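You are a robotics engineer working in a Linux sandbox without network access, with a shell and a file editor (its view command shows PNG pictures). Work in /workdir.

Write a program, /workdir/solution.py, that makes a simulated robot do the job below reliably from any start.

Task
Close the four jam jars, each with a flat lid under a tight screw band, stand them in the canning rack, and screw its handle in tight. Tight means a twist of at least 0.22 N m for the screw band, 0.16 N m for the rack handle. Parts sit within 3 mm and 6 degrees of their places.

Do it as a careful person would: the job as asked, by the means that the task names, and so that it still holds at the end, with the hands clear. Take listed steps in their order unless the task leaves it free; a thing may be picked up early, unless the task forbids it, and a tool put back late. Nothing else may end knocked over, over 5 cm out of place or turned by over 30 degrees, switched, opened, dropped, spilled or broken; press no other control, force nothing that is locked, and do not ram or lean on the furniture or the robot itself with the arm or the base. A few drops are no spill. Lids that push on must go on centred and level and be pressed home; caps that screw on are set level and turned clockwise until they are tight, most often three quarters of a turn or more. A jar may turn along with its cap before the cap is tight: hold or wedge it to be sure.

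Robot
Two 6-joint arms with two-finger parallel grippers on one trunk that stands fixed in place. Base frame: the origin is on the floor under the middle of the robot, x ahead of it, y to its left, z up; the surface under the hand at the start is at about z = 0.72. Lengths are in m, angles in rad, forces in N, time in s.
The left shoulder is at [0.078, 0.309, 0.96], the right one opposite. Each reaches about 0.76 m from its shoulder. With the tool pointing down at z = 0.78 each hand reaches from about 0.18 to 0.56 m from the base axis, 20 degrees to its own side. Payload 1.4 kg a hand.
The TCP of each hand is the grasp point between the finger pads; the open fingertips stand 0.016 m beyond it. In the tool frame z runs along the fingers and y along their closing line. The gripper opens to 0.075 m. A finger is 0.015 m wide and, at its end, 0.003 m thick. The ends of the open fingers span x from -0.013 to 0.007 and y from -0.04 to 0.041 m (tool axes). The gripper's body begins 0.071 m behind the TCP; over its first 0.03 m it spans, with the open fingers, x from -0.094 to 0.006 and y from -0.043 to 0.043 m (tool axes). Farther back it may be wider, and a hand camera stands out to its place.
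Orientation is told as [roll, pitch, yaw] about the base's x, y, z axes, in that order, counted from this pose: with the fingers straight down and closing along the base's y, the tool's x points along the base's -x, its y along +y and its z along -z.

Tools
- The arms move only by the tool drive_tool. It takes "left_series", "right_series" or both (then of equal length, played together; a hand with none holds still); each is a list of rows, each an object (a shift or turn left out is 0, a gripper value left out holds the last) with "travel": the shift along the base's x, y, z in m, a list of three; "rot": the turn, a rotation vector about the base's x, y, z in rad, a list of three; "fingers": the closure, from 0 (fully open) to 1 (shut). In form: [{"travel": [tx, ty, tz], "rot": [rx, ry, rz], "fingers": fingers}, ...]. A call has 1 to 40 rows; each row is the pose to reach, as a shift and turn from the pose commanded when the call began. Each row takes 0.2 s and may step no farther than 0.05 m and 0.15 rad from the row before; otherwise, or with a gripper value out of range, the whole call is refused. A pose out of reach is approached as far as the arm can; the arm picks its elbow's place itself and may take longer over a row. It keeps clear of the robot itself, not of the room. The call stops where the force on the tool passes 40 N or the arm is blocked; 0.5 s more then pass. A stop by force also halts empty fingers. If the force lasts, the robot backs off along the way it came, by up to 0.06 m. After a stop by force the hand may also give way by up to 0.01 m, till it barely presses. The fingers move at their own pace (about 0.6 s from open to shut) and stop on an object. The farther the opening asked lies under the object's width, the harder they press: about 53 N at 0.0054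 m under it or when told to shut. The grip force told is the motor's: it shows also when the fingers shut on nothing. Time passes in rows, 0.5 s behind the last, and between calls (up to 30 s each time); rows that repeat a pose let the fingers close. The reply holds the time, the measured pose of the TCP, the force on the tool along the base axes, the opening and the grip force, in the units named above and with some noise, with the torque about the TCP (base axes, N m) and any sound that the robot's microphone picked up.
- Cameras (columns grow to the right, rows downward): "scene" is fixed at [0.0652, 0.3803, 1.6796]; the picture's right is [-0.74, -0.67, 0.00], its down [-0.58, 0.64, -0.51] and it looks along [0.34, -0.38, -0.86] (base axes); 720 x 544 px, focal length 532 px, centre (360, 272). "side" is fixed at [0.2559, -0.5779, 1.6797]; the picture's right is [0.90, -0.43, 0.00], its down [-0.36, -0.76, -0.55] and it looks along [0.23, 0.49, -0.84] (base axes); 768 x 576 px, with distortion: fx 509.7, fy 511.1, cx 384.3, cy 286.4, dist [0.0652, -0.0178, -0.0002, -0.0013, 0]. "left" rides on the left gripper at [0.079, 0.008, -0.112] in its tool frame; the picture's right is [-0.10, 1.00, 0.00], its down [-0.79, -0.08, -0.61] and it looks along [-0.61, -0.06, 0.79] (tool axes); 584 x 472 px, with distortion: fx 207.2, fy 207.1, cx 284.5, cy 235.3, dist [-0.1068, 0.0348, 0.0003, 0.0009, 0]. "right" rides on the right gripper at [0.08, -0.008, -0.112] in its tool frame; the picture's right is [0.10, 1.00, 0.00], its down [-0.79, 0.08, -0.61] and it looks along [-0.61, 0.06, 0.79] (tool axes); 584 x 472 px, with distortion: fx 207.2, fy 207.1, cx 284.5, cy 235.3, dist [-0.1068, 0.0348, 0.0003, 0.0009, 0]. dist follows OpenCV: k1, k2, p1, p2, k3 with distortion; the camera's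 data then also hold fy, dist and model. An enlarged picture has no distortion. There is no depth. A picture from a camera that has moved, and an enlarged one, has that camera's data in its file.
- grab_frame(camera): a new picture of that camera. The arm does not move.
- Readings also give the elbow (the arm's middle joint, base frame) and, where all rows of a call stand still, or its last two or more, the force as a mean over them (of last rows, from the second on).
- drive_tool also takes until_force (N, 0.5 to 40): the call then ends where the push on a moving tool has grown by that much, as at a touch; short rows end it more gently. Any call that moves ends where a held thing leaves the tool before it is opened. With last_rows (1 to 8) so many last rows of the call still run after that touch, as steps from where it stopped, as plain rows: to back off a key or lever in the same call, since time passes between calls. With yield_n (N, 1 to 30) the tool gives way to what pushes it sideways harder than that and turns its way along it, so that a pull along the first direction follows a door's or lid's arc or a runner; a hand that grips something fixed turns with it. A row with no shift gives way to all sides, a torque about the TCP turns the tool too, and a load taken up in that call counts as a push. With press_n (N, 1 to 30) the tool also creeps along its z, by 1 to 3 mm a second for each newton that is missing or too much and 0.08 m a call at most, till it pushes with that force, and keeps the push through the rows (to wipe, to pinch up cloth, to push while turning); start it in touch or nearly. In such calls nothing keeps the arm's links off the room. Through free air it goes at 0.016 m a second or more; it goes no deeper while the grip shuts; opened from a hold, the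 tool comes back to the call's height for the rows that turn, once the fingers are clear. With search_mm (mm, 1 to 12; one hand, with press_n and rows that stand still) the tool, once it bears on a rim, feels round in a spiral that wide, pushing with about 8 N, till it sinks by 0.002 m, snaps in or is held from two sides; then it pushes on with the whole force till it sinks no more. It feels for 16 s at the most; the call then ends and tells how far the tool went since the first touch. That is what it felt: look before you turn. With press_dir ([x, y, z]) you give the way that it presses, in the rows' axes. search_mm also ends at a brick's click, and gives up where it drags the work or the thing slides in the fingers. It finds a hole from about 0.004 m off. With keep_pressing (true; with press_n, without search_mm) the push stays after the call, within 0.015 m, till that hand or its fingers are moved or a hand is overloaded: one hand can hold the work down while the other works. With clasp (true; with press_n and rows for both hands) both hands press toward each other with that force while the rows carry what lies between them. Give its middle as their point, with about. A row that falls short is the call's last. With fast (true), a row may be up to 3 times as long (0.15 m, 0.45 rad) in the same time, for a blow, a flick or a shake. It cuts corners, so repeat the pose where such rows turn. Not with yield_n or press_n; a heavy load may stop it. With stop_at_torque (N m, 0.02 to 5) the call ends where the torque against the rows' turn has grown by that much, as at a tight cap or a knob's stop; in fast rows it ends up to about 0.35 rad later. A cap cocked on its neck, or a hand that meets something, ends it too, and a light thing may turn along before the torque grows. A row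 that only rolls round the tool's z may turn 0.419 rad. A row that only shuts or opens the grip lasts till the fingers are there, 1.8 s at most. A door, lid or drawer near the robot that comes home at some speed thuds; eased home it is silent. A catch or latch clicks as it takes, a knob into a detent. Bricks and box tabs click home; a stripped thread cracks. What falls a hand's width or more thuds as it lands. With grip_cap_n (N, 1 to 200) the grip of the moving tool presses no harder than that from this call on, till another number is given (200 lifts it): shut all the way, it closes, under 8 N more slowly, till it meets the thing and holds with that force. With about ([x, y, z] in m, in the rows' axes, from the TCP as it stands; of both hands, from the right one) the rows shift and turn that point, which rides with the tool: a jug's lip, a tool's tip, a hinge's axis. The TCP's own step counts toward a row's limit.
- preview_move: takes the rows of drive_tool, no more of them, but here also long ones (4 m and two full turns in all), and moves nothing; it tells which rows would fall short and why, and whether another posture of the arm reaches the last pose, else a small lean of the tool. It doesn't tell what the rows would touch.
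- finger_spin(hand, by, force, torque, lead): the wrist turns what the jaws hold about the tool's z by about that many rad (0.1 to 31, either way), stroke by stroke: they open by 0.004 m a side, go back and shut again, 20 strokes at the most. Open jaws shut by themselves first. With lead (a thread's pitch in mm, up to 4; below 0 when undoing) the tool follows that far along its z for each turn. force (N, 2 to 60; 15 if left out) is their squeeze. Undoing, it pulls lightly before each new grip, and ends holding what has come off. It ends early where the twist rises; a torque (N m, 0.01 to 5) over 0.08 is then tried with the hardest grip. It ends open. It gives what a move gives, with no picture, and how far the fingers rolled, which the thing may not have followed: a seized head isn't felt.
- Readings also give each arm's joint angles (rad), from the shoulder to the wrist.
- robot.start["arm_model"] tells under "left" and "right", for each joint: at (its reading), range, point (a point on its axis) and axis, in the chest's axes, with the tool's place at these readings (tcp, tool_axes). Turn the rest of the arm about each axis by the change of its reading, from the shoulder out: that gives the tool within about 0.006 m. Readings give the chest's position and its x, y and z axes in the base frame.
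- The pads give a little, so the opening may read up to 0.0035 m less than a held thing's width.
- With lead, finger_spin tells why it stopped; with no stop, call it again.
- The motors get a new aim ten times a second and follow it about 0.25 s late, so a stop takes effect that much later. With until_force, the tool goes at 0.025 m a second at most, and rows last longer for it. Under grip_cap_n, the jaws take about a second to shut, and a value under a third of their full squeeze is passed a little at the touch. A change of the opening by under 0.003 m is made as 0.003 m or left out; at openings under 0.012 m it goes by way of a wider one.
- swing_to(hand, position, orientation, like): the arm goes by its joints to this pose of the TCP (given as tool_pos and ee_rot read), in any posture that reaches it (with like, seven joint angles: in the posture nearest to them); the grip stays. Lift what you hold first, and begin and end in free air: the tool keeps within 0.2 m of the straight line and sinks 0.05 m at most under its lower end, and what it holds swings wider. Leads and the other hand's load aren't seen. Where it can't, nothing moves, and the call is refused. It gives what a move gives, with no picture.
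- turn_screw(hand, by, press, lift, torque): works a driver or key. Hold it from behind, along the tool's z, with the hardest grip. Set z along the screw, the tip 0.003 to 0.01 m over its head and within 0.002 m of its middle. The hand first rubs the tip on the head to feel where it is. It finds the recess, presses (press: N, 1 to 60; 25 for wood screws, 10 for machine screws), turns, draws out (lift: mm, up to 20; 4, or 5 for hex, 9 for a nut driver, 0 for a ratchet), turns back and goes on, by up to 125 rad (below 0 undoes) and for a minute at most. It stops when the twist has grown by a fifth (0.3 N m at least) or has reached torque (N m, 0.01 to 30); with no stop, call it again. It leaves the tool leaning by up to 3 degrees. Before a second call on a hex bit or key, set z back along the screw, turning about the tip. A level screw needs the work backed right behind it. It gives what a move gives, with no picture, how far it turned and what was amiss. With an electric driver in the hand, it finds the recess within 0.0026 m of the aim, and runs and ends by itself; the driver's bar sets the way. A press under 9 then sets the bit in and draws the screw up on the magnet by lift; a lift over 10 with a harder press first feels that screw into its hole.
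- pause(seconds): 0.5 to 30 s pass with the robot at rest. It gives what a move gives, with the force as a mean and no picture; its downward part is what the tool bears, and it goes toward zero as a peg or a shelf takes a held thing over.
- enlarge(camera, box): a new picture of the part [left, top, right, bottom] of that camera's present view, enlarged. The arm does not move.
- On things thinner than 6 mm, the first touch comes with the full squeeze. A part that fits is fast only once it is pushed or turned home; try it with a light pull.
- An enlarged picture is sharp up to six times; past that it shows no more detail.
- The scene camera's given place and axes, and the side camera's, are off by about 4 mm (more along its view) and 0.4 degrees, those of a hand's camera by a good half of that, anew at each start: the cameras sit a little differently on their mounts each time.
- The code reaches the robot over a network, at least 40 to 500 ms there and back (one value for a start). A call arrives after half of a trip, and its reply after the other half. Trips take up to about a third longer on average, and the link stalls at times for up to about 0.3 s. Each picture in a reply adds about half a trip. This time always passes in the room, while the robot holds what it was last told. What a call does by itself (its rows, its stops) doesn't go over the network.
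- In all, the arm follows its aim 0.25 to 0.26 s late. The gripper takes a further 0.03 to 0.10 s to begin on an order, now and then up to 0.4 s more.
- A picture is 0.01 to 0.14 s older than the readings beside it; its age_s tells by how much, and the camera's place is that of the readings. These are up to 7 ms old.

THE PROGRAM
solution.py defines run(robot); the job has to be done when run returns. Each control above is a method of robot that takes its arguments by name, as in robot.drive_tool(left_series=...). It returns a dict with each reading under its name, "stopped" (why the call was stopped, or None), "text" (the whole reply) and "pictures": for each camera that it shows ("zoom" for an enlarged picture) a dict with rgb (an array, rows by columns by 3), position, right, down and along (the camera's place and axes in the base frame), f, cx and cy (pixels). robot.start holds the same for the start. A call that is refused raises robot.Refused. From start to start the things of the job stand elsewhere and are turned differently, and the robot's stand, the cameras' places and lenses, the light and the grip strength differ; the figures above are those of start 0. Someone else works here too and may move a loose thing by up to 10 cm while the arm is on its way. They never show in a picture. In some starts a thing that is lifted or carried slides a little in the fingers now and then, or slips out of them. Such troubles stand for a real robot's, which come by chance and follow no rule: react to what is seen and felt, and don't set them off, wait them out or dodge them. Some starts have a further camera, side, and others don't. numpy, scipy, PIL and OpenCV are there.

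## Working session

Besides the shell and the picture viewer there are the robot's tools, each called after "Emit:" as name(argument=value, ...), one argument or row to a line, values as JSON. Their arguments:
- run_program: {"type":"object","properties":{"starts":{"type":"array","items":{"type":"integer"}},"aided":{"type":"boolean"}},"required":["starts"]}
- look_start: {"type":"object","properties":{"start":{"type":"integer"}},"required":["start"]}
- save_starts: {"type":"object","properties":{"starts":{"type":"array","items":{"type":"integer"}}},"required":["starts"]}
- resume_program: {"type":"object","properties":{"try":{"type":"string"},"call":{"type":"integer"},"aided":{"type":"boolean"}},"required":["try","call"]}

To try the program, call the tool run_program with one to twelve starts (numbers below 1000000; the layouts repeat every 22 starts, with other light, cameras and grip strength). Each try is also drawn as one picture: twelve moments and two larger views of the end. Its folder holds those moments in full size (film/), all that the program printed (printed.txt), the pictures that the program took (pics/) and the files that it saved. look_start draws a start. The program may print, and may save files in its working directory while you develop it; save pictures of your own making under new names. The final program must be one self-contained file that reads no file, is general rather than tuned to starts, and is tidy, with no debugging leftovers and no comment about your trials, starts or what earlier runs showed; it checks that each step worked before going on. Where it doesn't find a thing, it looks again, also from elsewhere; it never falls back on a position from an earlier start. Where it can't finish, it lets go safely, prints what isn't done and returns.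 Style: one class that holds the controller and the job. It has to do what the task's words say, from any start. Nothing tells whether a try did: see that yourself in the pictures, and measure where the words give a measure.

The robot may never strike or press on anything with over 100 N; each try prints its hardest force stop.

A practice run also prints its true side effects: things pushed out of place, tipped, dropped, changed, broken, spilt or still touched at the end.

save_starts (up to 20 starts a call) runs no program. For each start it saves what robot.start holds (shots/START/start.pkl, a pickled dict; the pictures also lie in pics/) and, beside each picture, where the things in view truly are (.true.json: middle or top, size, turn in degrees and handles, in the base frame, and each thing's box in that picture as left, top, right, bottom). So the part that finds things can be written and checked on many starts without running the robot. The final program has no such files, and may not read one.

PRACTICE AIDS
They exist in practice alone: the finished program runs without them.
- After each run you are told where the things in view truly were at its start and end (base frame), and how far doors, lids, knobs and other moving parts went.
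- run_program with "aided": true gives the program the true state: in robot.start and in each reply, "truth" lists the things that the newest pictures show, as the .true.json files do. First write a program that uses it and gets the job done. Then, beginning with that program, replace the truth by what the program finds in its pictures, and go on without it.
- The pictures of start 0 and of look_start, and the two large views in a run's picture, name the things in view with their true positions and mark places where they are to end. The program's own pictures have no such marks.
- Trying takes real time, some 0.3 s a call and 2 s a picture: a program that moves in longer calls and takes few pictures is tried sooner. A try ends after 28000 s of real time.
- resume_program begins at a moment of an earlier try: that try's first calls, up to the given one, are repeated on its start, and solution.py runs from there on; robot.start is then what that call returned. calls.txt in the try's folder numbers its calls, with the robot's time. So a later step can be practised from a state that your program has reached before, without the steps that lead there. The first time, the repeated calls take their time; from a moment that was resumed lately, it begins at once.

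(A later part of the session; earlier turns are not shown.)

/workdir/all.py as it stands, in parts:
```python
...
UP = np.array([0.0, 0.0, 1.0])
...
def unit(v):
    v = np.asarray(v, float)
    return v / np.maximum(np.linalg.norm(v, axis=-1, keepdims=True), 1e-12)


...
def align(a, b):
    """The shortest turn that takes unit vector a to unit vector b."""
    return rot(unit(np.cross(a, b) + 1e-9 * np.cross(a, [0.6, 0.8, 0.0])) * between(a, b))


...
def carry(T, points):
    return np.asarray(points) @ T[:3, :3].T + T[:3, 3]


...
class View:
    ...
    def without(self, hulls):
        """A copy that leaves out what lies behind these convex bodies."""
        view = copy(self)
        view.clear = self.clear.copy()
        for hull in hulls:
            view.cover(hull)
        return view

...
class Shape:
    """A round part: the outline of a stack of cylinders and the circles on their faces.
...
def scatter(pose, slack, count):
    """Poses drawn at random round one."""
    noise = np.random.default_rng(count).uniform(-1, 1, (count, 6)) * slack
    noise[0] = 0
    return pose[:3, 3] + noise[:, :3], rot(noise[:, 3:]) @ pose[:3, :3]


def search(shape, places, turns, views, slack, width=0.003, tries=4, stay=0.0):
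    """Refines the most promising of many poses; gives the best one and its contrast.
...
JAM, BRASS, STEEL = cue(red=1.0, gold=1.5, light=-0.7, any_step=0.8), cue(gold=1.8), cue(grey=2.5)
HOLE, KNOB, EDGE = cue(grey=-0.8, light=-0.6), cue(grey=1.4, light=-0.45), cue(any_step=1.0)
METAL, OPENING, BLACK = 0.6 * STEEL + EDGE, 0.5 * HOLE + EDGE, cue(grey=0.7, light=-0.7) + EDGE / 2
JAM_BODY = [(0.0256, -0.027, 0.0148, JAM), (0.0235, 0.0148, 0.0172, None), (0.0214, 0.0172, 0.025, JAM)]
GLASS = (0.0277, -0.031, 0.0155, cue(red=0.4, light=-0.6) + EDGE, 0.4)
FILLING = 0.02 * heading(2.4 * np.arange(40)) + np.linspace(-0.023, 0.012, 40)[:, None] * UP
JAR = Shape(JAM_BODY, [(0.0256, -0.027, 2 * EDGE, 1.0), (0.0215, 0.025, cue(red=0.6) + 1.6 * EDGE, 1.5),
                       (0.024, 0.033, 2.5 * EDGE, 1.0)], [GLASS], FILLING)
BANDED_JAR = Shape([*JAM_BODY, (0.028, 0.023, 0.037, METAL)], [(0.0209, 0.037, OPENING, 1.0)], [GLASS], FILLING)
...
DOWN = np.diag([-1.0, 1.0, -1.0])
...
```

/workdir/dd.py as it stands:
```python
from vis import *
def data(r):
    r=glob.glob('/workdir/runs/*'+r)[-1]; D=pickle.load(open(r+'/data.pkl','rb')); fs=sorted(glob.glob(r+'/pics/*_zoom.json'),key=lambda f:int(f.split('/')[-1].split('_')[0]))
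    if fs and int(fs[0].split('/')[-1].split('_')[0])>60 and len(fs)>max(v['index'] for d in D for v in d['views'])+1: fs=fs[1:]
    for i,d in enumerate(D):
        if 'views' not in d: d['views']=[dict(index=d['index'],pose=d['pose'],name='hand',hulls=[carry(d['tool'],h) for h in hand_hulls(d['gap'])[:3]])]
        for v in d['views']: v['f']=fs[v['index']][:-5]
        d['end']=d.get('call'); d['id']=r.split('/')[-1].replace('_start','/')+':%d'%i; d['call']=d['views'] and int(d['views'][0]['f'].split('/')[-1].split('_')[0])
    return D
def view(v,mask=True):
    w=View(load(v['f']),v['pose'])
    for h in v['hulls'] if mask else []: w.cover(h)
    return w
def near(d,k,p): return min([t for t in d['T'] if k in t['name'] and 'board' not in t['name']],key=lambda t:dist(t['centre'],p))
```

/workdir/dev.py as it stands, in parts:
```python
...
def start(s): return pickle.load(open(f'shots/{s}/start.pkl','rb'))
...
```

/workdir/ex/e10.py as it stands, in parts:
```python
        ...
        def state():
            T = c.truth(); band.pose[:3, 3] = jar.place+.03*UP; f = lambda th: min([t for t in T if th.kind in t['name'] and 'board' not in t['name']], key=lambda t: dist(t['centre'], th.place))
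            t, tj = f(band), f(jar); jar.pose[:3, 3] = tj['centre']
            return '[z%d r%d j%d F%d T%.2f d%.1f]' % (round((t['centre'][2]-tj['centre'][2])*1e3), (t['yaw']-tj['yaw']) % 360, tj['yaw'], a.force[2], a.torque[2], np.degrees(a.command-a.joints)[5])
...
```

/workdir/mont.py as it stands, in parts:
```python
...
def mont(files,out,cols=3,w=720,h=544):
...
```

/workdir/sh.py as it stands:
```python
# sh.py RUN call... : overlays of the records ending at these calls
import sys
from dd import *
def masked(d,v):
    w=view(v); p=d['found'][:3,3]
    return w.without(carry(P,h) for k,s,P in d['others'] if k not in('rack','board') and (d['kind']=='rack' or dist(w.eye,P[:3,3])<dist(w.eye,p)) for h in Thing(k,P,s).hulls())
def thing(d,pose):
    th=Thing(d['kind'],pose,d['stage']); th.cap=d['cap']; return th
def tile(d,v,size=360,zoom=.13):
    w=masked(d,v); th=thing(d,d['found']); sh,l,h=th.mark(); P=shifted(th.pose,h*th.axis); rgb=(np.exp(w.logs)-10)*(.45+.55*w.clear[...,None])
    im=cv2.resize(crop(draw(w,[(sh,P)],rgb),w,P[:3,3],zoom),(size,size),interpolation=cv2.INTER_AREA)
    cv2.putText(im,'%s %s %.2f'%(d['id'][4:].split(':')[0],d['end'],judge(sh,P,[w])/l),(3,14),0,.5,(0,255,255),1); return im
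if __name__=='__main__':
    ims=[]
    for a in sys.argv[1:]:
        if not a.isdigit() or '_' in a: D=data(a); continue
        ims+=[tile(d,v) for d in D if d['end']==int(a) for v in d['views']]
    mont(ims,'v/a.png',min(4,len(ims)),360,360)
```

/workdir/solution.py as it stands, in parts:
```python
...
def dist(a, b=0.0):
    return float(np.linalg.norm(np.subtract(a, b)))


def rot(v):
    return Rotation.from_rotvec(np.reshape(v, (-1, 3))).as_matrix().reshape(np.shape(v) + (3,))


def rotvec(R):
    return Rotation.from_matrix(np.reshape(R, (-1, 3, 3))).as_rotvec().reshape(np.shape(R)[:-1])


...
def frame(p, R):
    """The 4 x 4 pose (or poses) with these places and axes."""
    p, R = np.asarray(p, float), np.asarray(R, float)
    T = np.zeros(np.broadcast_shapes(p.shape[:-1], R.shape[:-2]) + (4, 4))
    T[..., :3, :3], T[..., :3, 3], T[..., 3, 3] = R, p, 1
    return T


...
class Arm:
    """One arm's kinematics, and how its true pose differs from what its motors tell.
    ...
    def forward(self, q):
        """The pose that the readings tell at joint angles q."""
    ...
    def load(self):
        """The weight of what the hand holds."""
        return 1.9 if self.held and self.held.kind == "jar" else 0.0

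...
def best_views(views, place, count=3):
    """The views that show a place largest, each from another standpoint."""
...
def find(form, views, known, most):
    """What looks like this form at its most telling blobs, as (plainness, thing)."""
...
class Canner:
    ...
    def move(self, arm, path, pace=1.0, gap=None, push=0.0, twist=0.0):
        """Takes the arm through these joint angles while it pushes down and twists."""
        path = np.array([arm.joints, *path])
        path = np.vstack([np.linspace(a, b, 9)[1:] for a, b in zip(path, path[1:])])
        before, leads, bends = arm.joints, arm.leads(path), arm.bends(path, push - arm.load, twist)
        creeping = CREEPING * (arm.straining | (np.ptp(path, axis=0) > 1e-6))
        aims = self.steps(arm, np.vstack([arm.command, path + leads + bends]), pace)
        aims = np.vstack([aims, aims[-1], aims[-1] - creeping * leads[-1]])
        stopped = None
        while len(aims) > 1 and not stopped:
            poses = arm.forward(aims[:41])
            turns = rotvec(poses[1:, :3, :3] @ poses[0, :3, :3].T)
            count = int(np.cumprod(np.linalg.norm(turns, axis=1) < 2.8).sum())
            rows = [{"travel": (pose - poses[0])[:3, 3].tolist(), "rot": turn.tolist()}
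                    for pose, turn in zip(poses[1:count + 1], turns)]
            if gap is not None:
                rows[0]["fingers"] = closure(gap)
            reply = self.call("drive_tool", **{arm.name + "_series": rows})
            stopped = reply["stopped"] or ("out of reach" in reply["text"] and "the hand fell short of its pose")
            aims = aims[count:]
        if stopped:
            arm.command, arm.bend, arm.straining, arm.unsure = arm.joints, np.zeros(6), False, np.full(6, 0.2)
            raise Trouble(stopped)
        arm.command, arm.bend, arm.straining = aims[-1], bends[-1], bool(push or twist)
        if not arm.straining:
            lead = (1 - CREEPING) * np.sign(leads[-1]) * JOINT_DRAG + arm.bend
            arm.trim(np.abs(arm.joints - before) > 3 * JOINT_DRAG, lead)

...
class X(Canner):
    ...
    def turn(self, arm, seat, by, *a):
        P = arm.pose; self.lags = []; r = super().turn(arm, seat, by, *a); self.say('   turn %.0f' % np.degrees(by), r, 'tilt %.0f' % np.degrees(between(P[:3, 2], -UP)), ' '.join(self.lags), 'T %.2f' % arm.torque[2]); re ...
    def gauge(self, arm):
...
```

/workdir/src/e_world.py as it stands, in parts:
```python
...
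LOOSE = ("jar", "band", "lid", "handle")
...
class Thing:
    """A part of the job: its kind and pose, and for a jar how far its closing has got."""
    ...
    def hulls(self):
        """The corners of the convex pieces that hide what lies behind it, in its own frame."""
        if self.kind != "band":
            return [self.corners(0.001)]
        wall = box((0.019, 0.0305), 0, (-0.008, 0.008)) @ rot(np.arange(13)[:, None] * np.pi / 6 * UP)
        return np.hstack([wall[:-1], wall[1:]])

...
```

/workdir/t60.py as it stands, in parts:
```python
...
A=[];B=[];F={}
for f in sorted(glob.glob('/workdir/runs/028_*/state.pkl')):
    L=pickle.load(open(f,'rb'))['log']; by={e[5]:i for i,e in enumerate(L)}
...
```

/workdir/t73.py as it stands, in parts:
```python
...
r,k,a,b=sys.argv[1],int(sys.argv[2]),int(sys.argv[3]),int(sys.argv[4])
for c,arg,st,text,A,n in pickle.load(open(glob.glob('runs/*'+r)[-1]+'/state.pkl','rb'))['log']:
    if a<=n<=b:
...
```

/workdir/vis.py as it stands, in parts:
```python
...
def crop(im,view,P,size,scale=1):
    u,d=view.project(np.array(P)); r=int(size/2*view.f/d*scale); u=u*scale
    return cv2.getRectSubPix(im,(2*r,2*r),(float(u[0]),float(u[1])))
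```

```bash
cd /workdir; python3 - <<'E'
import pickle,glob,numpy as np,dev
from solution import *
np.set_printoptions(precision=3,suppress=True,linewidth=200)
for n in(0,5,9): print([np.round(j['range'],3).tolist() for j in dev.start(n)['arm_model']['right']['joints']] if 'joints' in dev.start(n)['arm_model']['right'] else dev.start(n)['arm_model']['right'])
for r,k in(('134',1),('135',1),('148',0)):
    d=pickle.load(open(sorted(glob.glob('runs/032_start%s/ck*'%r))[-1],'rb')); print(r,d['arms'][k]['errors'][:6])
L=pickle.load(open('runs/032_start134/state.pkl','rb'))['log']
print([t for c,a,s,t,A,n in L if n==764][0][-1300:])
for r in sorted(glob.glob('runs/0[23]*')):
    try: L=pickle.load(open(r+'/state.pkl','rb'))['log']
    except Exception: continue
    for e in L:
        if len(e)==6 and isinstance(e[3],str) and 'out of reach' in e[3] and r>'runs/028':
            t=e[3]; i=t.find('out of reach'); k=int('right' in t[i-12:i]); print(r[5:],e[5],e[4][k][0],t[i+48:i+140].split('\n')[0])
E
```

```text
{'at': [-0.662, 0.07837, 0.0, 1.58441, 1.46485, 1.57394, -0.66165], 'range': [[-2.58309, 3.01942], [-1.53589, 2.05949], [0.0, 0.0], [0.03491, 3.05433], [-1.53589, 1.53589], [0.03491, 3.10669], [-2.05949, 2.05949]], 'point': [[0.06, -0.3, -0.0409], [0.0758, -0.3123, 0.0], [0.0758, -0.3123, 0.0], [0.0921, -0.325, 0.2632], [0.2889, -0.4783, 0.3004], [0.3208, -0.5033, 0.227], [0.29, -0.4794, 0.1911]], 'axis': [[0.0, 0.0, 1.0], [0.6147, 0.7888, 0.0], [0.0, 0.0, 0.0], [0.6147, 0.7888, 0.0], [0.6147, 0.7888, 0.0], [-0.7887, 0.6147, -0.0139], [0.009, -0.011, -0.9999]], 'slides': [False, False, False, False, False, False, False], 'tcp': [0.2472, -0.4808, 0.0598], 'tool_axes': [[-1.0, 0.0004, -0.009], [0.0005, 0.9999, -0.011], [0.009, -0.011, -0.9999]]}
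{'at': [-0.66113, 0.0754, 0.0, 1.71095, 1.3528, 1.57533, -0.65677], 'range': [[-2.58309, 3.01942], [-1.53589, 2.05949], [0.0, 0.0], [0.03491, 3.05433], [-1.53589, 1.53589], [0.03491, 3.10669], [-2.05949, 2.05949]], 'point': [[0.06, -0.3, -0.0409], [0.0758, -0.3123, 0.0], [0.0758, -0.3123, 0.0], [0.0915, -0.3245, 0.2632], [0.2905, -0.4793, 0.2694], [0.3218, -0.5037, 0.1955], [0.2906, -0.4796, 0.1601]], 'axis': [[0.0, 0.0, 1.0], [0.614, 0.7893, 0.0], [0.0, 0.0, 0.0], [0.614, 0.7893, 0.0], [0.614, 0.7893, 0.0], [-0.7893, 0.614, -0.0023], [-0.0009, -0.005, -1.0]], 'slides': [False, False, False, False, False, False, False], 'tcp': [0.2465, -0.4801, 0.0292], 'tool_axes': [[-1.0, 0.0044, 0.0009], [0.0044, 1.0, -0.005], [-0.0009, -0.005, -1.0]]}
{'at': [0.23859, 0.17, 0.0, 1.58458, 1.372, 1.56259, 0.23876], 'range': [[-2.58309, 3.01942], [-1.53589, 2.05949], [0.0, 0.0], [0.03491, 3.05433], [-1.53589, 1.53589], [0.03491, 3.10669], [-2.05949, 2.05949]], 'point': [[0.06, -0.3, -0.0409], [0.0794, -0.2952, 0.0], [0.0794, -0.2952, 0.0], [0.1228, -0.2847, 0.2602], [0.3675, -0.2252, 0.2744], [0.407, -0.2156, 0.201], [0.3691, -0.2245, 0.1651]], 'axis': [[0.0, 0.0, 1.0], [-0.2364, 0.9717, 0.0], [0.0, 0.0, 0.0], [-0.2364, 0.9717, 0.0], [-0.2364, 0.9717, 0.0], [-0.9716, -0.2363, -0.0151], [0.0128, 0.0115, -0.9999]], 'slides': [False, False, False, False, False, False, False], 'tcp': [0.3267, -0.223, 0.0336], 'tool_axes': [[-0.9999, 0.0001, -0.0128], [-0.0001, 0.9999, 0.0115], [0.0128, 0.0115, -0.9999]]}
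134 [ 0.003  0.002  0.     0.039 -0.013 -0.005]
135 [-0.027  0.004 -0.004 -0.002 -0.033 -0.015]
148 [ 0.002 -0.002 -0.002  0.056  0.003 -0.004]
clock: 2189.1
left_tool_pos: [0.154, 0.5678, 0.9575]
left_ee_rot: [0.044, -0.077, 1.195]
left_ft_force: [0.3, 0.4, 0.6]
left_ft_torque: [0.0, -0.02, 0.03]
left_finger_gap: 0.075
left_gripper_force: 0.0
left_joint angles: [-1.206, 0.143, 0.0, 1.752, 1.169, 1.614, -0.01]
left_elbow: [0.081, 0.354, 1.221]
right_tool_pos: [0.5293, -0.0616, 0.8748]
right_ee_rot: [0.075, -0.138, -1.052]
right_ft_force: [-4.9, -2.7, -0.6]
right_ft_torque: [0.1, -0.2, 0.03]
right_finger_gap: 0.0558
right_gripper_force: 0.0
right_joint angles: [0.429, 1.164, 0.0, 0.428, 1.461, 1.7, 1.47]
right_elbow: [0.299, -0.191, 1.0641]
right hand out of reach, approached as far as the arm can: row 1 (row 1: joint 4 at its end (1 is at the shoulder); short by 0.013 m and 0.035 rad)
right joints allow a turn about the tool's z of: [0.524, 0.0]
chest position: [0.0, 0.0002, 0.9599]
chest axes: [[1.0, 0.0, 0.0], [0.0, 1.0, 0.0], [0.0, 0.0, 1.0]]
028_start101 46 [0.643 1.12  0.312 1.569 1.905 0.95 ] row 23 (row 23: joint 4 at its end (1 is at the shoulder); short by 0.009 m and 0.105 rad)
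028_start101 64 [ 0.684  1.245  0.328  1.4    1.83  -1.411] row 1 (row 1: the arm can't take that pose from this posture; short by 0.004 m and 0.017 rad
028_start92 589 [ 1.06   1.296  0.854  1.622  2.039 -0.353] row 7 (row 7: joint 4 at its end (1 is at the shoulder); short by 0.003 m and 0.017 rad)
028_start95 612 [0.635 0.962 1.115 0.749 1.613 0.058] row 1 (row 1: the arm can't take that pose from this posture; short by 0.0 m and 0.052 rad)
029_start122 18 [ 0.556  1.137  0.301  1.526  1.238 -1.475] row 17 (row 17: joint 4 at its end (1 is at the shoulder); short by 0.004 m and 0.0 rad)
030_start116 160 [ 0.311  1.243  0.257  1.367  1.536 -0.476] row 13 (row 13: the arm can't take that pose from this posture; short by 0.012 m and 0.122 r
030_start116 236 [0.444 1.167 0.468 1.305 1.569 0.795] row 5 (row 5: joint 4 at its end (1 is at the shoulder); short by 0.011 m and 0.035 rad)
030_start116 256 [0.054 1.141 0.444 1.259 1.634 0.915] row 15 (row 15: joint 4 at its end (1 is at the shoulder); short by 0.004 m and 0.052 rad)
030_start116 271 [0.372 1.064 0.625 1.368 1.669 0.355] row 11 (row 11: joint 4 at its end (1 is at the shoulder); short by 0.004 m and 0.017 rad)
030_start116 337 [0.141 1.132 0.535 1.334 1.551 1.038] row 11 (row 11: joint 4 at its end (1 is at the shoulder); short by 0.008 m and 0.052 rad)
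032_start134 764 [0.428 1.165 0.428 1.461 1.7   1.47 ] row 1 (row 1: joint 4 at its end (1 is at the shoulder); short by 0.013 m and 0.035 rad)
032_start134 831 [0.424 1.227 0.462 1.46  1.689 1.401] row 4 (row 4: joint 4 at its end (1 is at the shoulder); short by 0.009 m and 0.0 rad)
032_start134 835 [0.418 0.934 0.864 1.464 1.724 1.414] row 4 (row 4: joint 4 at its end (1 is at the shoulder); short by 0.013 m and 0.0 rad)
032_start134 838 [0.415 0.841 0.941 1.464 1.723 1.412] row 4 (row 4: joint 4 at its end (1 is at the shoulder); short by 0.011 m and 0.017 rad)
032_start134 841 [0.414 0.84  0.942 1.464 1.723 1.412] row 1 (row 1: joint 4 at its end (1 is at the shoulder); short by 0.006 m and 0.017 rad)
032_start134 844 [0.413 0.827 0.962 1.463 1.723 1.412] row 1 (row 1: joint 4 at its end (1 is at the shoulder); short by 0.007 m and 0.017 rad)
032_start134 847 [0.411 0.822 0.962 1.463 1.721 1.412] row 1 (row 1: joint 4 at its end (1 is at the shoulder); short by 0.008 m and 0.017 rad)
032_start134 853 [0.393 0.642 0.99  1.524 1.717 1.382] row 1 (row 1: joint 4 at its end (1 is at the shoulder); short by 0.011 m and 0.0 rad)
032_start135 671 [ 0.204  0.871  2.19  -1.511  0.442  0.059] row 26 (row 26: joint 4 at its end (1 is at the shoulder); short by 0.004 m and 0.035 rad)
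032_start136 37 [0.61  1.09  0.365 1.46  1.833 1.414] row 1 (row 1: the arm can't take that pose from this posture; short by 0.004 m and 0.035 rad
032_start140 16 [0.44  1.183 0.269 1.376 1.164 0.346] row 21 (row 21: the arm can't take that pose from this posture; short by 0.008 m and 0.122 r
032_start145 74 [0.449 1.286 0.283 1.45  1.213 1.049] row 1 (row 1: the arm can't take that pose from this posture; short by 0.009 m and 0.0 rad)
032_start148 889 [ 0.536  1.255  0.356  1.312  1.068 -1.121] row 6 (row 6: the arm can't take that pose from this posture; short by 0.008 m and 0.0 rad)
```

```bash
cd /workdir; python3 - <<'E'
import pickle,glob,numpy as np,dev
from solution import *
np.set_printoptions(precision=3,suppress=True,linewidth=200)
for r in sorted(glob.glob('runs/028*')+glob.glob('runs/029*')+glob.glob('runs/032*')):
    try: L=pickle.load(open(r+'/state.pkl','rb'))['log']; d=pickle.load(open(sorted(glob.glob(r+'/ck*'))[0],'rb'))
    except Exception: continue
    s=''
    for k in(0,1):
        Q=np.array([e[4][k][0] for e in L]); e4=d['arms'][k]['errors'][3]
        if Q[:,3].max()+max(e4,0)>1.47: s+=' arm%d e4 %.3f max q4 %.3f |'%(k,e4,Q[:,3].max())
    if s: print(r[5:],s)
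E
```

```text
028_start100  arm1 e4 -0.006 max q4 1.471 |
028_start101  arm1 e4 -0.067 max q4 1.598 |
028_start105  arm1 e4 0.042 max q4 1.432 |
028_start89  arm1 e4 -0.022 max q4 1.481 |
028_start92  arm1 e4 -0.032 max q4 1.622 |
028_start97  arm1 e4 0.059 max q4 1.458 |
029_start113  arm0 e4 0.001 max q4 1.497 |
029_start121  arm1 e4 0.077 max q4 1.400 |
029_start122  arm0 e4 -0.039 max q4 1.526 |
029_start125  arm1 e4 0.042 max q4 1.446 |
032_start134  arm1 e4 0.039 max q4 1.524 |
032_start144  arm0 e4 -0.035 max q4 1.505 |
032_start145  arm1 e4 -0.069 max q4 1.508 |
032_start148  arm0 e4 0.056 max q4 1.414 | arm1 e4 -0.035 max q4 1.477 |
032_start150  arm1 e4 0.021 max q4 1.468 |
```

```bash
cd /workdir; lg(){ awk -v a=$2 -v b=$3 '$1>=a && $1<=b' runs/032_start$1/log.txt | cut -c1-150 | sed 's/   */ /g'; }; lg 137 552 716; echo; lg 149 120 200; python3 - <<'E'
import pickle,glob,numpy as np
from solution import *
np.set_printoptions(precision=1,suppress=True,linewidth=200)
for r,k,c in(('134',1,764),('135',1,671),('136',1,37),('140',0,16),('145',1,74),('148',0,889)):
    L=pickle.load(open('runs/032_start%s/state.pkl'%r,'rb'))['log']; i=[j for j,e in enumerate(L) if e[5]==c][0]; t=L[i][3]; k=int('right hand out' in t); a=Arm(*(('left',1),('right',-1))[k])
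    row=L[i][1][a.name+'_series']; C=a.forward(L[i][4][k][5]); N=frame(C[:3,3]+row['travel'],rot(row['rot'])@C[:3,:3]); M=a.forward(L[i][4][k][0])
    d=lambda A,B:np.r_[(A-B)[:3,3]*1e3,np.degrees(rotvec(A[:3,:3]@B[:3,:3].T))]
    C=M.copy(); n=0
    for e in L[i+1:]:
        row=e[1].get(a.name+'_series')
        if row and 'travel' in row:
            C=frame(C[:3,3]+row['travel'],rot(row['rot'])@C[:3,:3]); n+=1
            if n==2: print(r,'nominal-measured',d(N,M),'later offset',d(a.forward(e[4][k][0]),C)); break
E
```

```text
554 sight jar 2 1.7 v1 moved -0.7 -1.5 -0.2 cap 30.0 err 1.1 1.7 -0.9 | lid 0.0 0.0 33.0 | band 0.0 0.0 30.0
559 grasp left jar [0.278 0.13 0.752] gap 55.5 lean 45 to axis 45
560 stop stopped in row 6 (left hand): the held thing left the tool; the comman
560 !! stopped in row 6 (left hand): the held thing left @rack_jar/bring/travel
594 survey 13 views 107s missing [0, 1, 1, 0]
594 old handle [ 0.42 -0.214 0.75 ] err -6.2 5.6 1.5 tilt 88/84
594 new jar [0.213 0.09 0.747] err 4.0 4.6 -0.7 tilt 90/90
594 step 1490.3 [3, 3, 3, 0]
596 sight jar 1.4 v1 moved -0.6 0.5 0.1 err 3.4 5.1 -0.5 tilt 90/90
598 grasp left jar [0.213 0.091 0.747] gap 54.7 lean 37 to axis 53
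599 stop stopped in row 31 (left hand): the held thing left the tool; the comma
599 !! stopped in row 31 (left hand): the held thing left @bench/put/bring/travel
633 survey 13 views 68s missing [0, 1, 1, 0]
633 old handle [ 0.42 -0.214 0.75 ] err -6.2 5.6 1.5 tilt 88/84
633 new jar [0.367 0.12 0.748] err 4.5 1.2 0.5 tilt 93/90
633 step 1657.0 [3, 3, 3, 0]
635 sight jar 1.3 v1 moved -1.5 0.9 -1.6 err 3.0 2.2 -1.1 tilt 90/90
635 !! the jar isn't where it was @bench/fetch/take
673 survey 15 views 26s missing [0, 1, 1, 0]
673 old handle [ 0.42 -0.214 0.75 ] err -6.2 5.6 1.5 tilt 88/84
673 step 1801.7 [3, 3, 3, 0]
677 sight jar 0.0 v2 moved 0.0 0.0 0.0 err 3.0 2.2 -1.1 tilt 90/90
677 !! the jar isn't where it should be @bench/fetch/take/sight/sight
714 survey 13 views 45s missing [1, 1, 1, 0]
714 old handle [ 0.42 -0.214 0.75 ] err -6.2 5.6 1.5 tilt 88/84
714 step 1936.2 [3, 3, 3]
714 !! a jar isn't seen @steps_left

121 grip jar 2.6 slid 1.6 0.7 1.1 0.4deg err -1.4 1.0 2.2 tilt 0/5
126 sight jar 2.3 v1 moved 4.1 0.4 1.3 err -0.1 1.2 1.3
126 step 346.6 [0, 0, 0, 0]
130 sight jar 2.0 v1 moved 6.2 -2.1 0.8 err 1.6 -1.4 -0.3 tilt 90/90
130 !! the jar isn't where it was @bench/fetch/take
143 survey 5 views 5s missing [0, 0, 0, 0]
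143 new lid [0.542 0.246 0.745] err -0.2 -0.5 -1.7
143 step 388.4 [0, 0, 0, 0]
145 sight jar 1.9 v1 moved -1.8 -0.1 0.1 err -0.2 -1.5 -0.3 tilt 90/90
149 grasp left jar [0.733 0.143 0.747] gap 54.7 lean 47 to axis 137
151 grip jar 3.0 slid 0.9 0.6 1.0 1.9deg err 0.3 1.1 -1.5 tilt 93/91
156 sight jar 1.9 v1 moved 1.6 2.4 0.1 err 0.0 1.6 0.1 tilt 90/90
156 step 423.6 [0, 0, 0, 0]
159 sight jar 2.0 v1 moved -0.4 -0.7 0.0 err -0.3 0.8 0.1 tilt 90/90
162 grasp right jar [ 0.333 -0.058 0.748] gap 55.3 lean 38 to axis 52
163 stop stopped in row 27 (right hand): the held thing left the tool; the comm
163 !! stopped in row 27 (right hand): the held thing lef @bench/put/bring/travel
197 survey 13 views 38s missing [1, 0, 0, 0]
197 step 548.5 [0, 0, 0]
200 sight jar 1.6 v1 moved 1.5 0.0 -1.6 err 1.3 1.2 -0.2
134 nominal-measured [-30.7 -25.6  15.9  -8.   -1.2 156.8] later offset [-17.1  -8.6  -7.1  -1.2   4.7   0.2]
135 nominal-measured [  1.8  -1.7 -15.4   1.9  -0.9  -0.3] later offset [ 6.8  3.8 -4.7  0.8 -0.6  0.6]
136 nominal-measured [ 49.3 -34.7  -6.2 -31.5 -17.6 151.7] later offset [-3.  -0.5  2.3  0.6 -0.1 -0.2]
140 nominal-measured [32.3 19.3 15.7 -8.9 26.  40.8] later offset [-9.   7.4 -9.7  1.9  2.7  1.7]
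145 nominal-measured [-109.6  -91.1   14.5  -14.1  -35.9  -14.4] later offset [ 7.7 -1.5 14.5  2.  -1.3  0.3]
148 nominal-measured [-3.9  3.5 11.4  0.3 -0.2 -0.1] later offset [-2.2  1.4 -7.1 -2.2 -1.3  0. ]
```

```bash
cd /workdir; python3 - <<'E'
import pickle,glob,re,numpy as np
from solution import *
np.set_printoptions(precision=2,suppress=True,linewidth=200)
for r in sorted(glob.glob('runs/02[489]*')+glob.glob('runs/032*')):
    try: L=pickle.load(open(r+'/state.pkl','rb'))['log']
    except Exception: continue
    G=[(int(l.split()[0]),l) for l in open(r+'/log.txt') if ' grasp ' in l]
    for i,e in enumerate(L):
        if len(e)==6 and e[2] and 'held thing' in e[2]:
            k=int('right' in e[2]); g=[(j,l) for j,(c,l) in enumerate(G) if c<=e[5]][-1]; P0,P=L[i-1][4][k][1],e[4][k][1]
            print(r[5:].replace('_start','/'),e[5],e[2].split('(')[0][11:],'grasp#%d'%g[0],g[1].split()[3],g[1].split('gap')[1].strip(),'moved',(P-P0)[:3,3],'turn %.0f'%np.degrees(dist(rotvec(P[:3,:3]@P0[:3,:3].T))),'gap %.0f'%(e[4][k][4]*1e3),'F',e[4][k][2].round())
E
cat > t70.py <<'E'
from sh import *
ims=[]
for r,c,p in [('032_start137',594,[0.213,0.09,0.748]),('032_start137',633,[0.367,0.12,0.748])]:
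    d=[d for d in data(r) if d['tag']=='survey' and d['end']==c][0]; V=best_views([view(v) for v in d['views']],np.array(p),4)
    for w in (V*4)[:4]: ims.append(cv2.resize(crop(((np.exp(w.logs)-10)*(.45+.55*w.clear[...,None])).clip(0,255).astype(np.uint8)[...,::-1].copy(),w,np.array(p),.16),(300,300)))
mont(ims,'v/a.png',4,300,300)
E
python3 t70.py
```

```text
024/66 116 row 15  grasp#2 jar 54.6 lean 30 to axis 30 moved [-0.13 -0.06  0.05] turn 49 gap 10 F [-2.  1.  1.]
028/90 136 row 6  grasp#3 jar 55.0 lean 45 to axis -45 moved [-0.01  0.    0.06] turn 7 gap 0 F [ 1. -0. -1.]
028/93 227 row 5  grasp#10 jar 55.0 lean 0 to axis -0 moved [0.   0.   0.07] turn 1 gap 0 F [-1.  0. -0.]
029/114 88 row 8  grasp#1 jar 54.9 lean 45 to axis 45 moved [-0.02  0.06  0.05] turn 11 gap 20 F [ 1. -1. -0.]
029/114 259 row 6  grasp#12 jar 55.1 lean 0 to axis -0 moved [ 0.03 -0.06  0.06] turn 11 gap 0 F [-0.  0. -2.]
029/114 786 row 5  grasp#31 jar 55.1 lean 0 to axis -0 moved [-0.01 -0.    0.03] turn 10 gap 0 F [-1. -0. -0.]
029/127 273 row 8  grasp#6 jar 54.5 lean 37 to axis 38 moved [ 0.01 -0.03  0.05] turn 16 gap 0 F [ 1.  2. -1.]
029/127 852 row 8  grasp#35 jar 55.3 lean 38 to axis 37 moved [ 0.08 -0.03  0.05] turn 14 gap 0 F [-0.  1.  0.]
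029/129 571 row 9  grasp#28 jar 54.8 lean 30 to axis 30 moved [0.08 0.04 0.04] turn 24 gap 0 F [-3. -1.  0.]
032/137 560 row 6  grasp#29 jar 55.5 lean 45 to axis 45 moved [ 0.04 -0.01  0.06] turn 6 gap 0 F [-3.  0.  0.]
032/137 599 row 31  grasp#30 jar 54.7 lean 37 to axis 53 moved [0.11 0.04 0.11] turn 91 gap 28 F [ 0. -2.  0.]
032/145 589 row 8  grasp#28 jar 55.3 lean 0 to axis -0 moved [ 0.08 -0.09  0.05] turn 20 gap 0 F [-2.  2. -0.]
032/146 108 row 7  grasp#2 jar 54.8 lean 53 to axis 52 moved [-0.01 -0.    0.07] turn 5 gap 0 F [-0.  0. -0.]
032/149 163 row 27  grasp#5 jar 55.3 lean 38 to axis 52 moved [0.06 0.18 0.07] turn 83 gap 0 F [ 0. -1.  1.]
```

View /workdir/v/a.png

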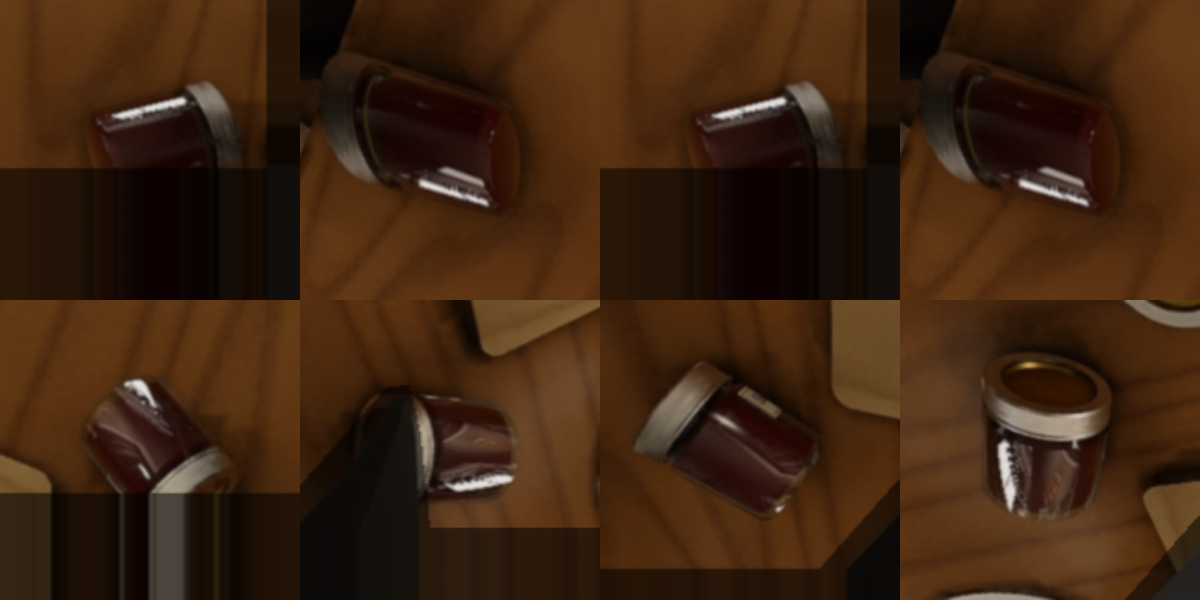

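```bash
cd /workdir; export OMP_NUM_THREADS=1; cat > t74.py <<'E'
# all records in which a closed jar truly lies
from sh import *
R=[]
for r in sorted(glob.glob('runs/029_*')+glob.glob('runs/032_*')):
    for d in data(r[5:]):
        J=[t for t in d['T'] if 'jam jar' in t['name'] and 'board' not in t['name'] and 60<t['tilt']<120 and t['centre'][2]>.7]
        for t in J:
            B=[b for b in d['T'] if 'band' in b['name'] and abs(dist(b['centre'],t['centre'])-.031)<.004 and abs(b['tilt']-t['tilt'])<3]
            if not B or not(d['tag']=='survey' or d['tag']=='sight' and d['kind']=='jar' and dist(d['found'][:3,3],t['centre'])<.03): continue
            P=frame(t['centre'],align(UP,unit(np.subtract(B[0]['centre'],t['centre']))))
            if d['tag']=='survey' and len(d['views'])<5: continue
            if sum(x[0]==r and dist(x[2][:3,3],P[:3,3])<.01 and x[3]==d['tag'] for x in R)<2: R.append((r,d['end'],P,d['tag'],d['views'],d['others']))
pickle.dump(R,open('lying.pkl','wb')); print(len(R))
E
python3 t74.py; cat > t75.py <<'E'
from sh import *
import sys
SH={'old':BANDED_JAR}
SH['bottom']=Shape([*JAM_BODY,(0.028,0.023,0.037,METAL)],[(0.0256,-0.027,2*EDGE,1.0),(0.0209,0.037,OPENING,1.0)],[GLASS],FILLING)
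SH['b2']=Shape([*JAM_BODY,(0.028,0.023,0.037,METAL+EDGE/2)],[(0.0256,-0.027,2*EDGE,1.0),(0.028,0.023,STEEL/2+2*EDGE,1.0),(0.0209,0.037,OPENING+EDGE,1.0)],[GLASS],FILLING)
SH['jar']=JAR
for r,c,P,tag,V,O in pickle.load(open('lying.pkl','rb')):
    V=[view(v).without(carry(Q,h) for k,s,Q in O if k in LOOSE and dist(Q[:3,3],P[:3,3])>.03 for h in Thing(k,Q,s).hulls()) for v in V]; V=best_views(V,P[:3,3]); s=''
    if not V: continue
    for k,sh in SH.items():
        sl=np.array([.007,.007,.0005,1e-4,1e-4,.1]); a,b=(search(sh,*scatter(Q,sl*1.3,200),V,sl)[1]/.3 for Q in (P,P@frame(np.zeros(3),DOWN))); s+=' | %s %.2f/%.2f'%(k,a,b)
    print(r[5:].replace('_start','/'),c,tag[:3],len(V),s)
E
python3 t75.py
```

```text
31
029/114 314 sur 3  | old 1.86/0.84 | bottom 1.89/1.04 | b2 2.07/0.80 | jar 1.13/1.23
029/114 329 sig 2  | old 1.80/0.94 | bottom 1.75/0.90 | b2 1.67/0.92 | jar 1.65/1.42
029/114 333 sig 2  | old 1.91/0.90 | bottom 1.93/1.07 | b2 1.85/1.03 | jar 1.69/1.65
029/114 376 sur 2  | old 1.53/0.66 | bottom 1.53/0.61 | b2 1.85/0.52 | jar 0.87/0.57
029/114 672 sur 2  | old 2.07/0.92 | bottom 1.97/0.73 | b2 1.93/0.66 | jar 1.10/1.13
029/114 674 sig 1  | old 1.60/0.66 | bottom 1.64/0.83 | b2 2.07/1.03 | jar 1.15/1.02
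029/114 687 sig 2  | old 2.04/0.61 | bottom 1.93/0.75 | b2 2.10/0.99 | jar 1.27/1.04
029/114 727 sur 2  | old 2.01/1.16 | bottom 1.97/1.06 | b2 2.11/0.89 | jar 0.97/1.49
029/114 729 sig 1  | old 1.92/1.14 | bottom 1.93/0.98 | b2 2.05/1.08 | jar 1.38/1.66
029/114 1253 sur 3  | old 1.90/1.26 | bottom 1.83/1.16 | b2 1.74/1.10 | jar 1.67/1.55
029/114 1257 sig 2  | old 1.85/1.08 | bottom 1.75/1.07 | b2 1.97/0.86 | jar 1.03/1.02
029/114 1291 sur 3  | old 1.79/1.01 | bottom 1.76/1.01 | b2 1.95/0.92 | jar 1.09/1.12
029/127 865 sur 3  | old 1.84/0.78 | bottom 1.60/0.71 | b2 1.67/0.64 | jar 0.98/1.06
029/127 918 sig 1  | old 1.95/1.43 | bottom 1.88/1.33 | b2 2.04/1.13 | jar 1.16/0.67
029/127 929 sig 1  | old 2.05/0.76 | bottom 1.98/0.93 | b2 1.82/0.95 | jar 1.09/1.10
029/127 934 sig 2  | old 0.00/0.00 | bottom 0.00/0.00 | b2 0.00/0.00 | jar 0.00/0.00
029/127 947 sur 3  | old 1.95/0.84 | bottom 1.74/0.95 | b2 1.68/0.89 | jar 1.16/1.38
029/127 985 sur 3  | old 1.86/0.79 | bottom 1.57/0.91 | b2 1.54/0.85 | jar 1.12/1.32
029/129 584 sur 3  | old 1.83/0.63 | bottom 1.65/0.70 | b2 1.66/0.68 | jar 1.21/1.10
029/129 655 sig 1  | old 2.03/1.05 | bottom 1.96/0.96 | b2 1.87/0.93 | jar 1.37/1.45
032/137 594 sur 2  | old 1.12/0.91 | bottom 1.03/0.99 | b2 1.06/0.89 | jar 0.76/1.23
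032/137 596 sig 1  | old 1.97/1.12 | bottom 1.94/1.13 | b2 1.67/1.06 | jar 1.44/1.42
032/137 633 sur 3  | old 1.86/1.00 | bottom 1.60/1.22 | b2 1.70/1.08 | jar 1.33/1.37
032/137 635 sig 1  | old 1.31/0.82 | bottom 1.12/0.94 | b2 1.42/0.71 | jar 1.29/1.02
032/137 673 sur 3  | old 1.64/0.98 | bottom 1.49/0.96 | b2 1.87/0.86 | jar 0.95/0.97
032/137 677 sig 2  | old 0.00/0.00 | bottom 0.00/0.00 | b2 0.00/0.00 | jar 0.00/0.00
032/145 603 sur 1  | old 1.72/1.13 | bottom 1.53/1.19 | b2 1.73/1.22 | jar 1.38/0.84
032/145 605 sig 1  | old 2.00/0.74 | bottom 1.82/0.68 | b2 2.10/1.01 | jar 1.13/1.00
032/145 615 sig 1  | old 2.10/1.04 | bottom 2.00/1.04 | b2 2.26/1.20 | jar 1.10/1.16
032/145 618 sig 1  | old 1.65/0.89 | bottom 1.60/1.01 | b2 1.53/0.93 | jar 1.04/1.33
```

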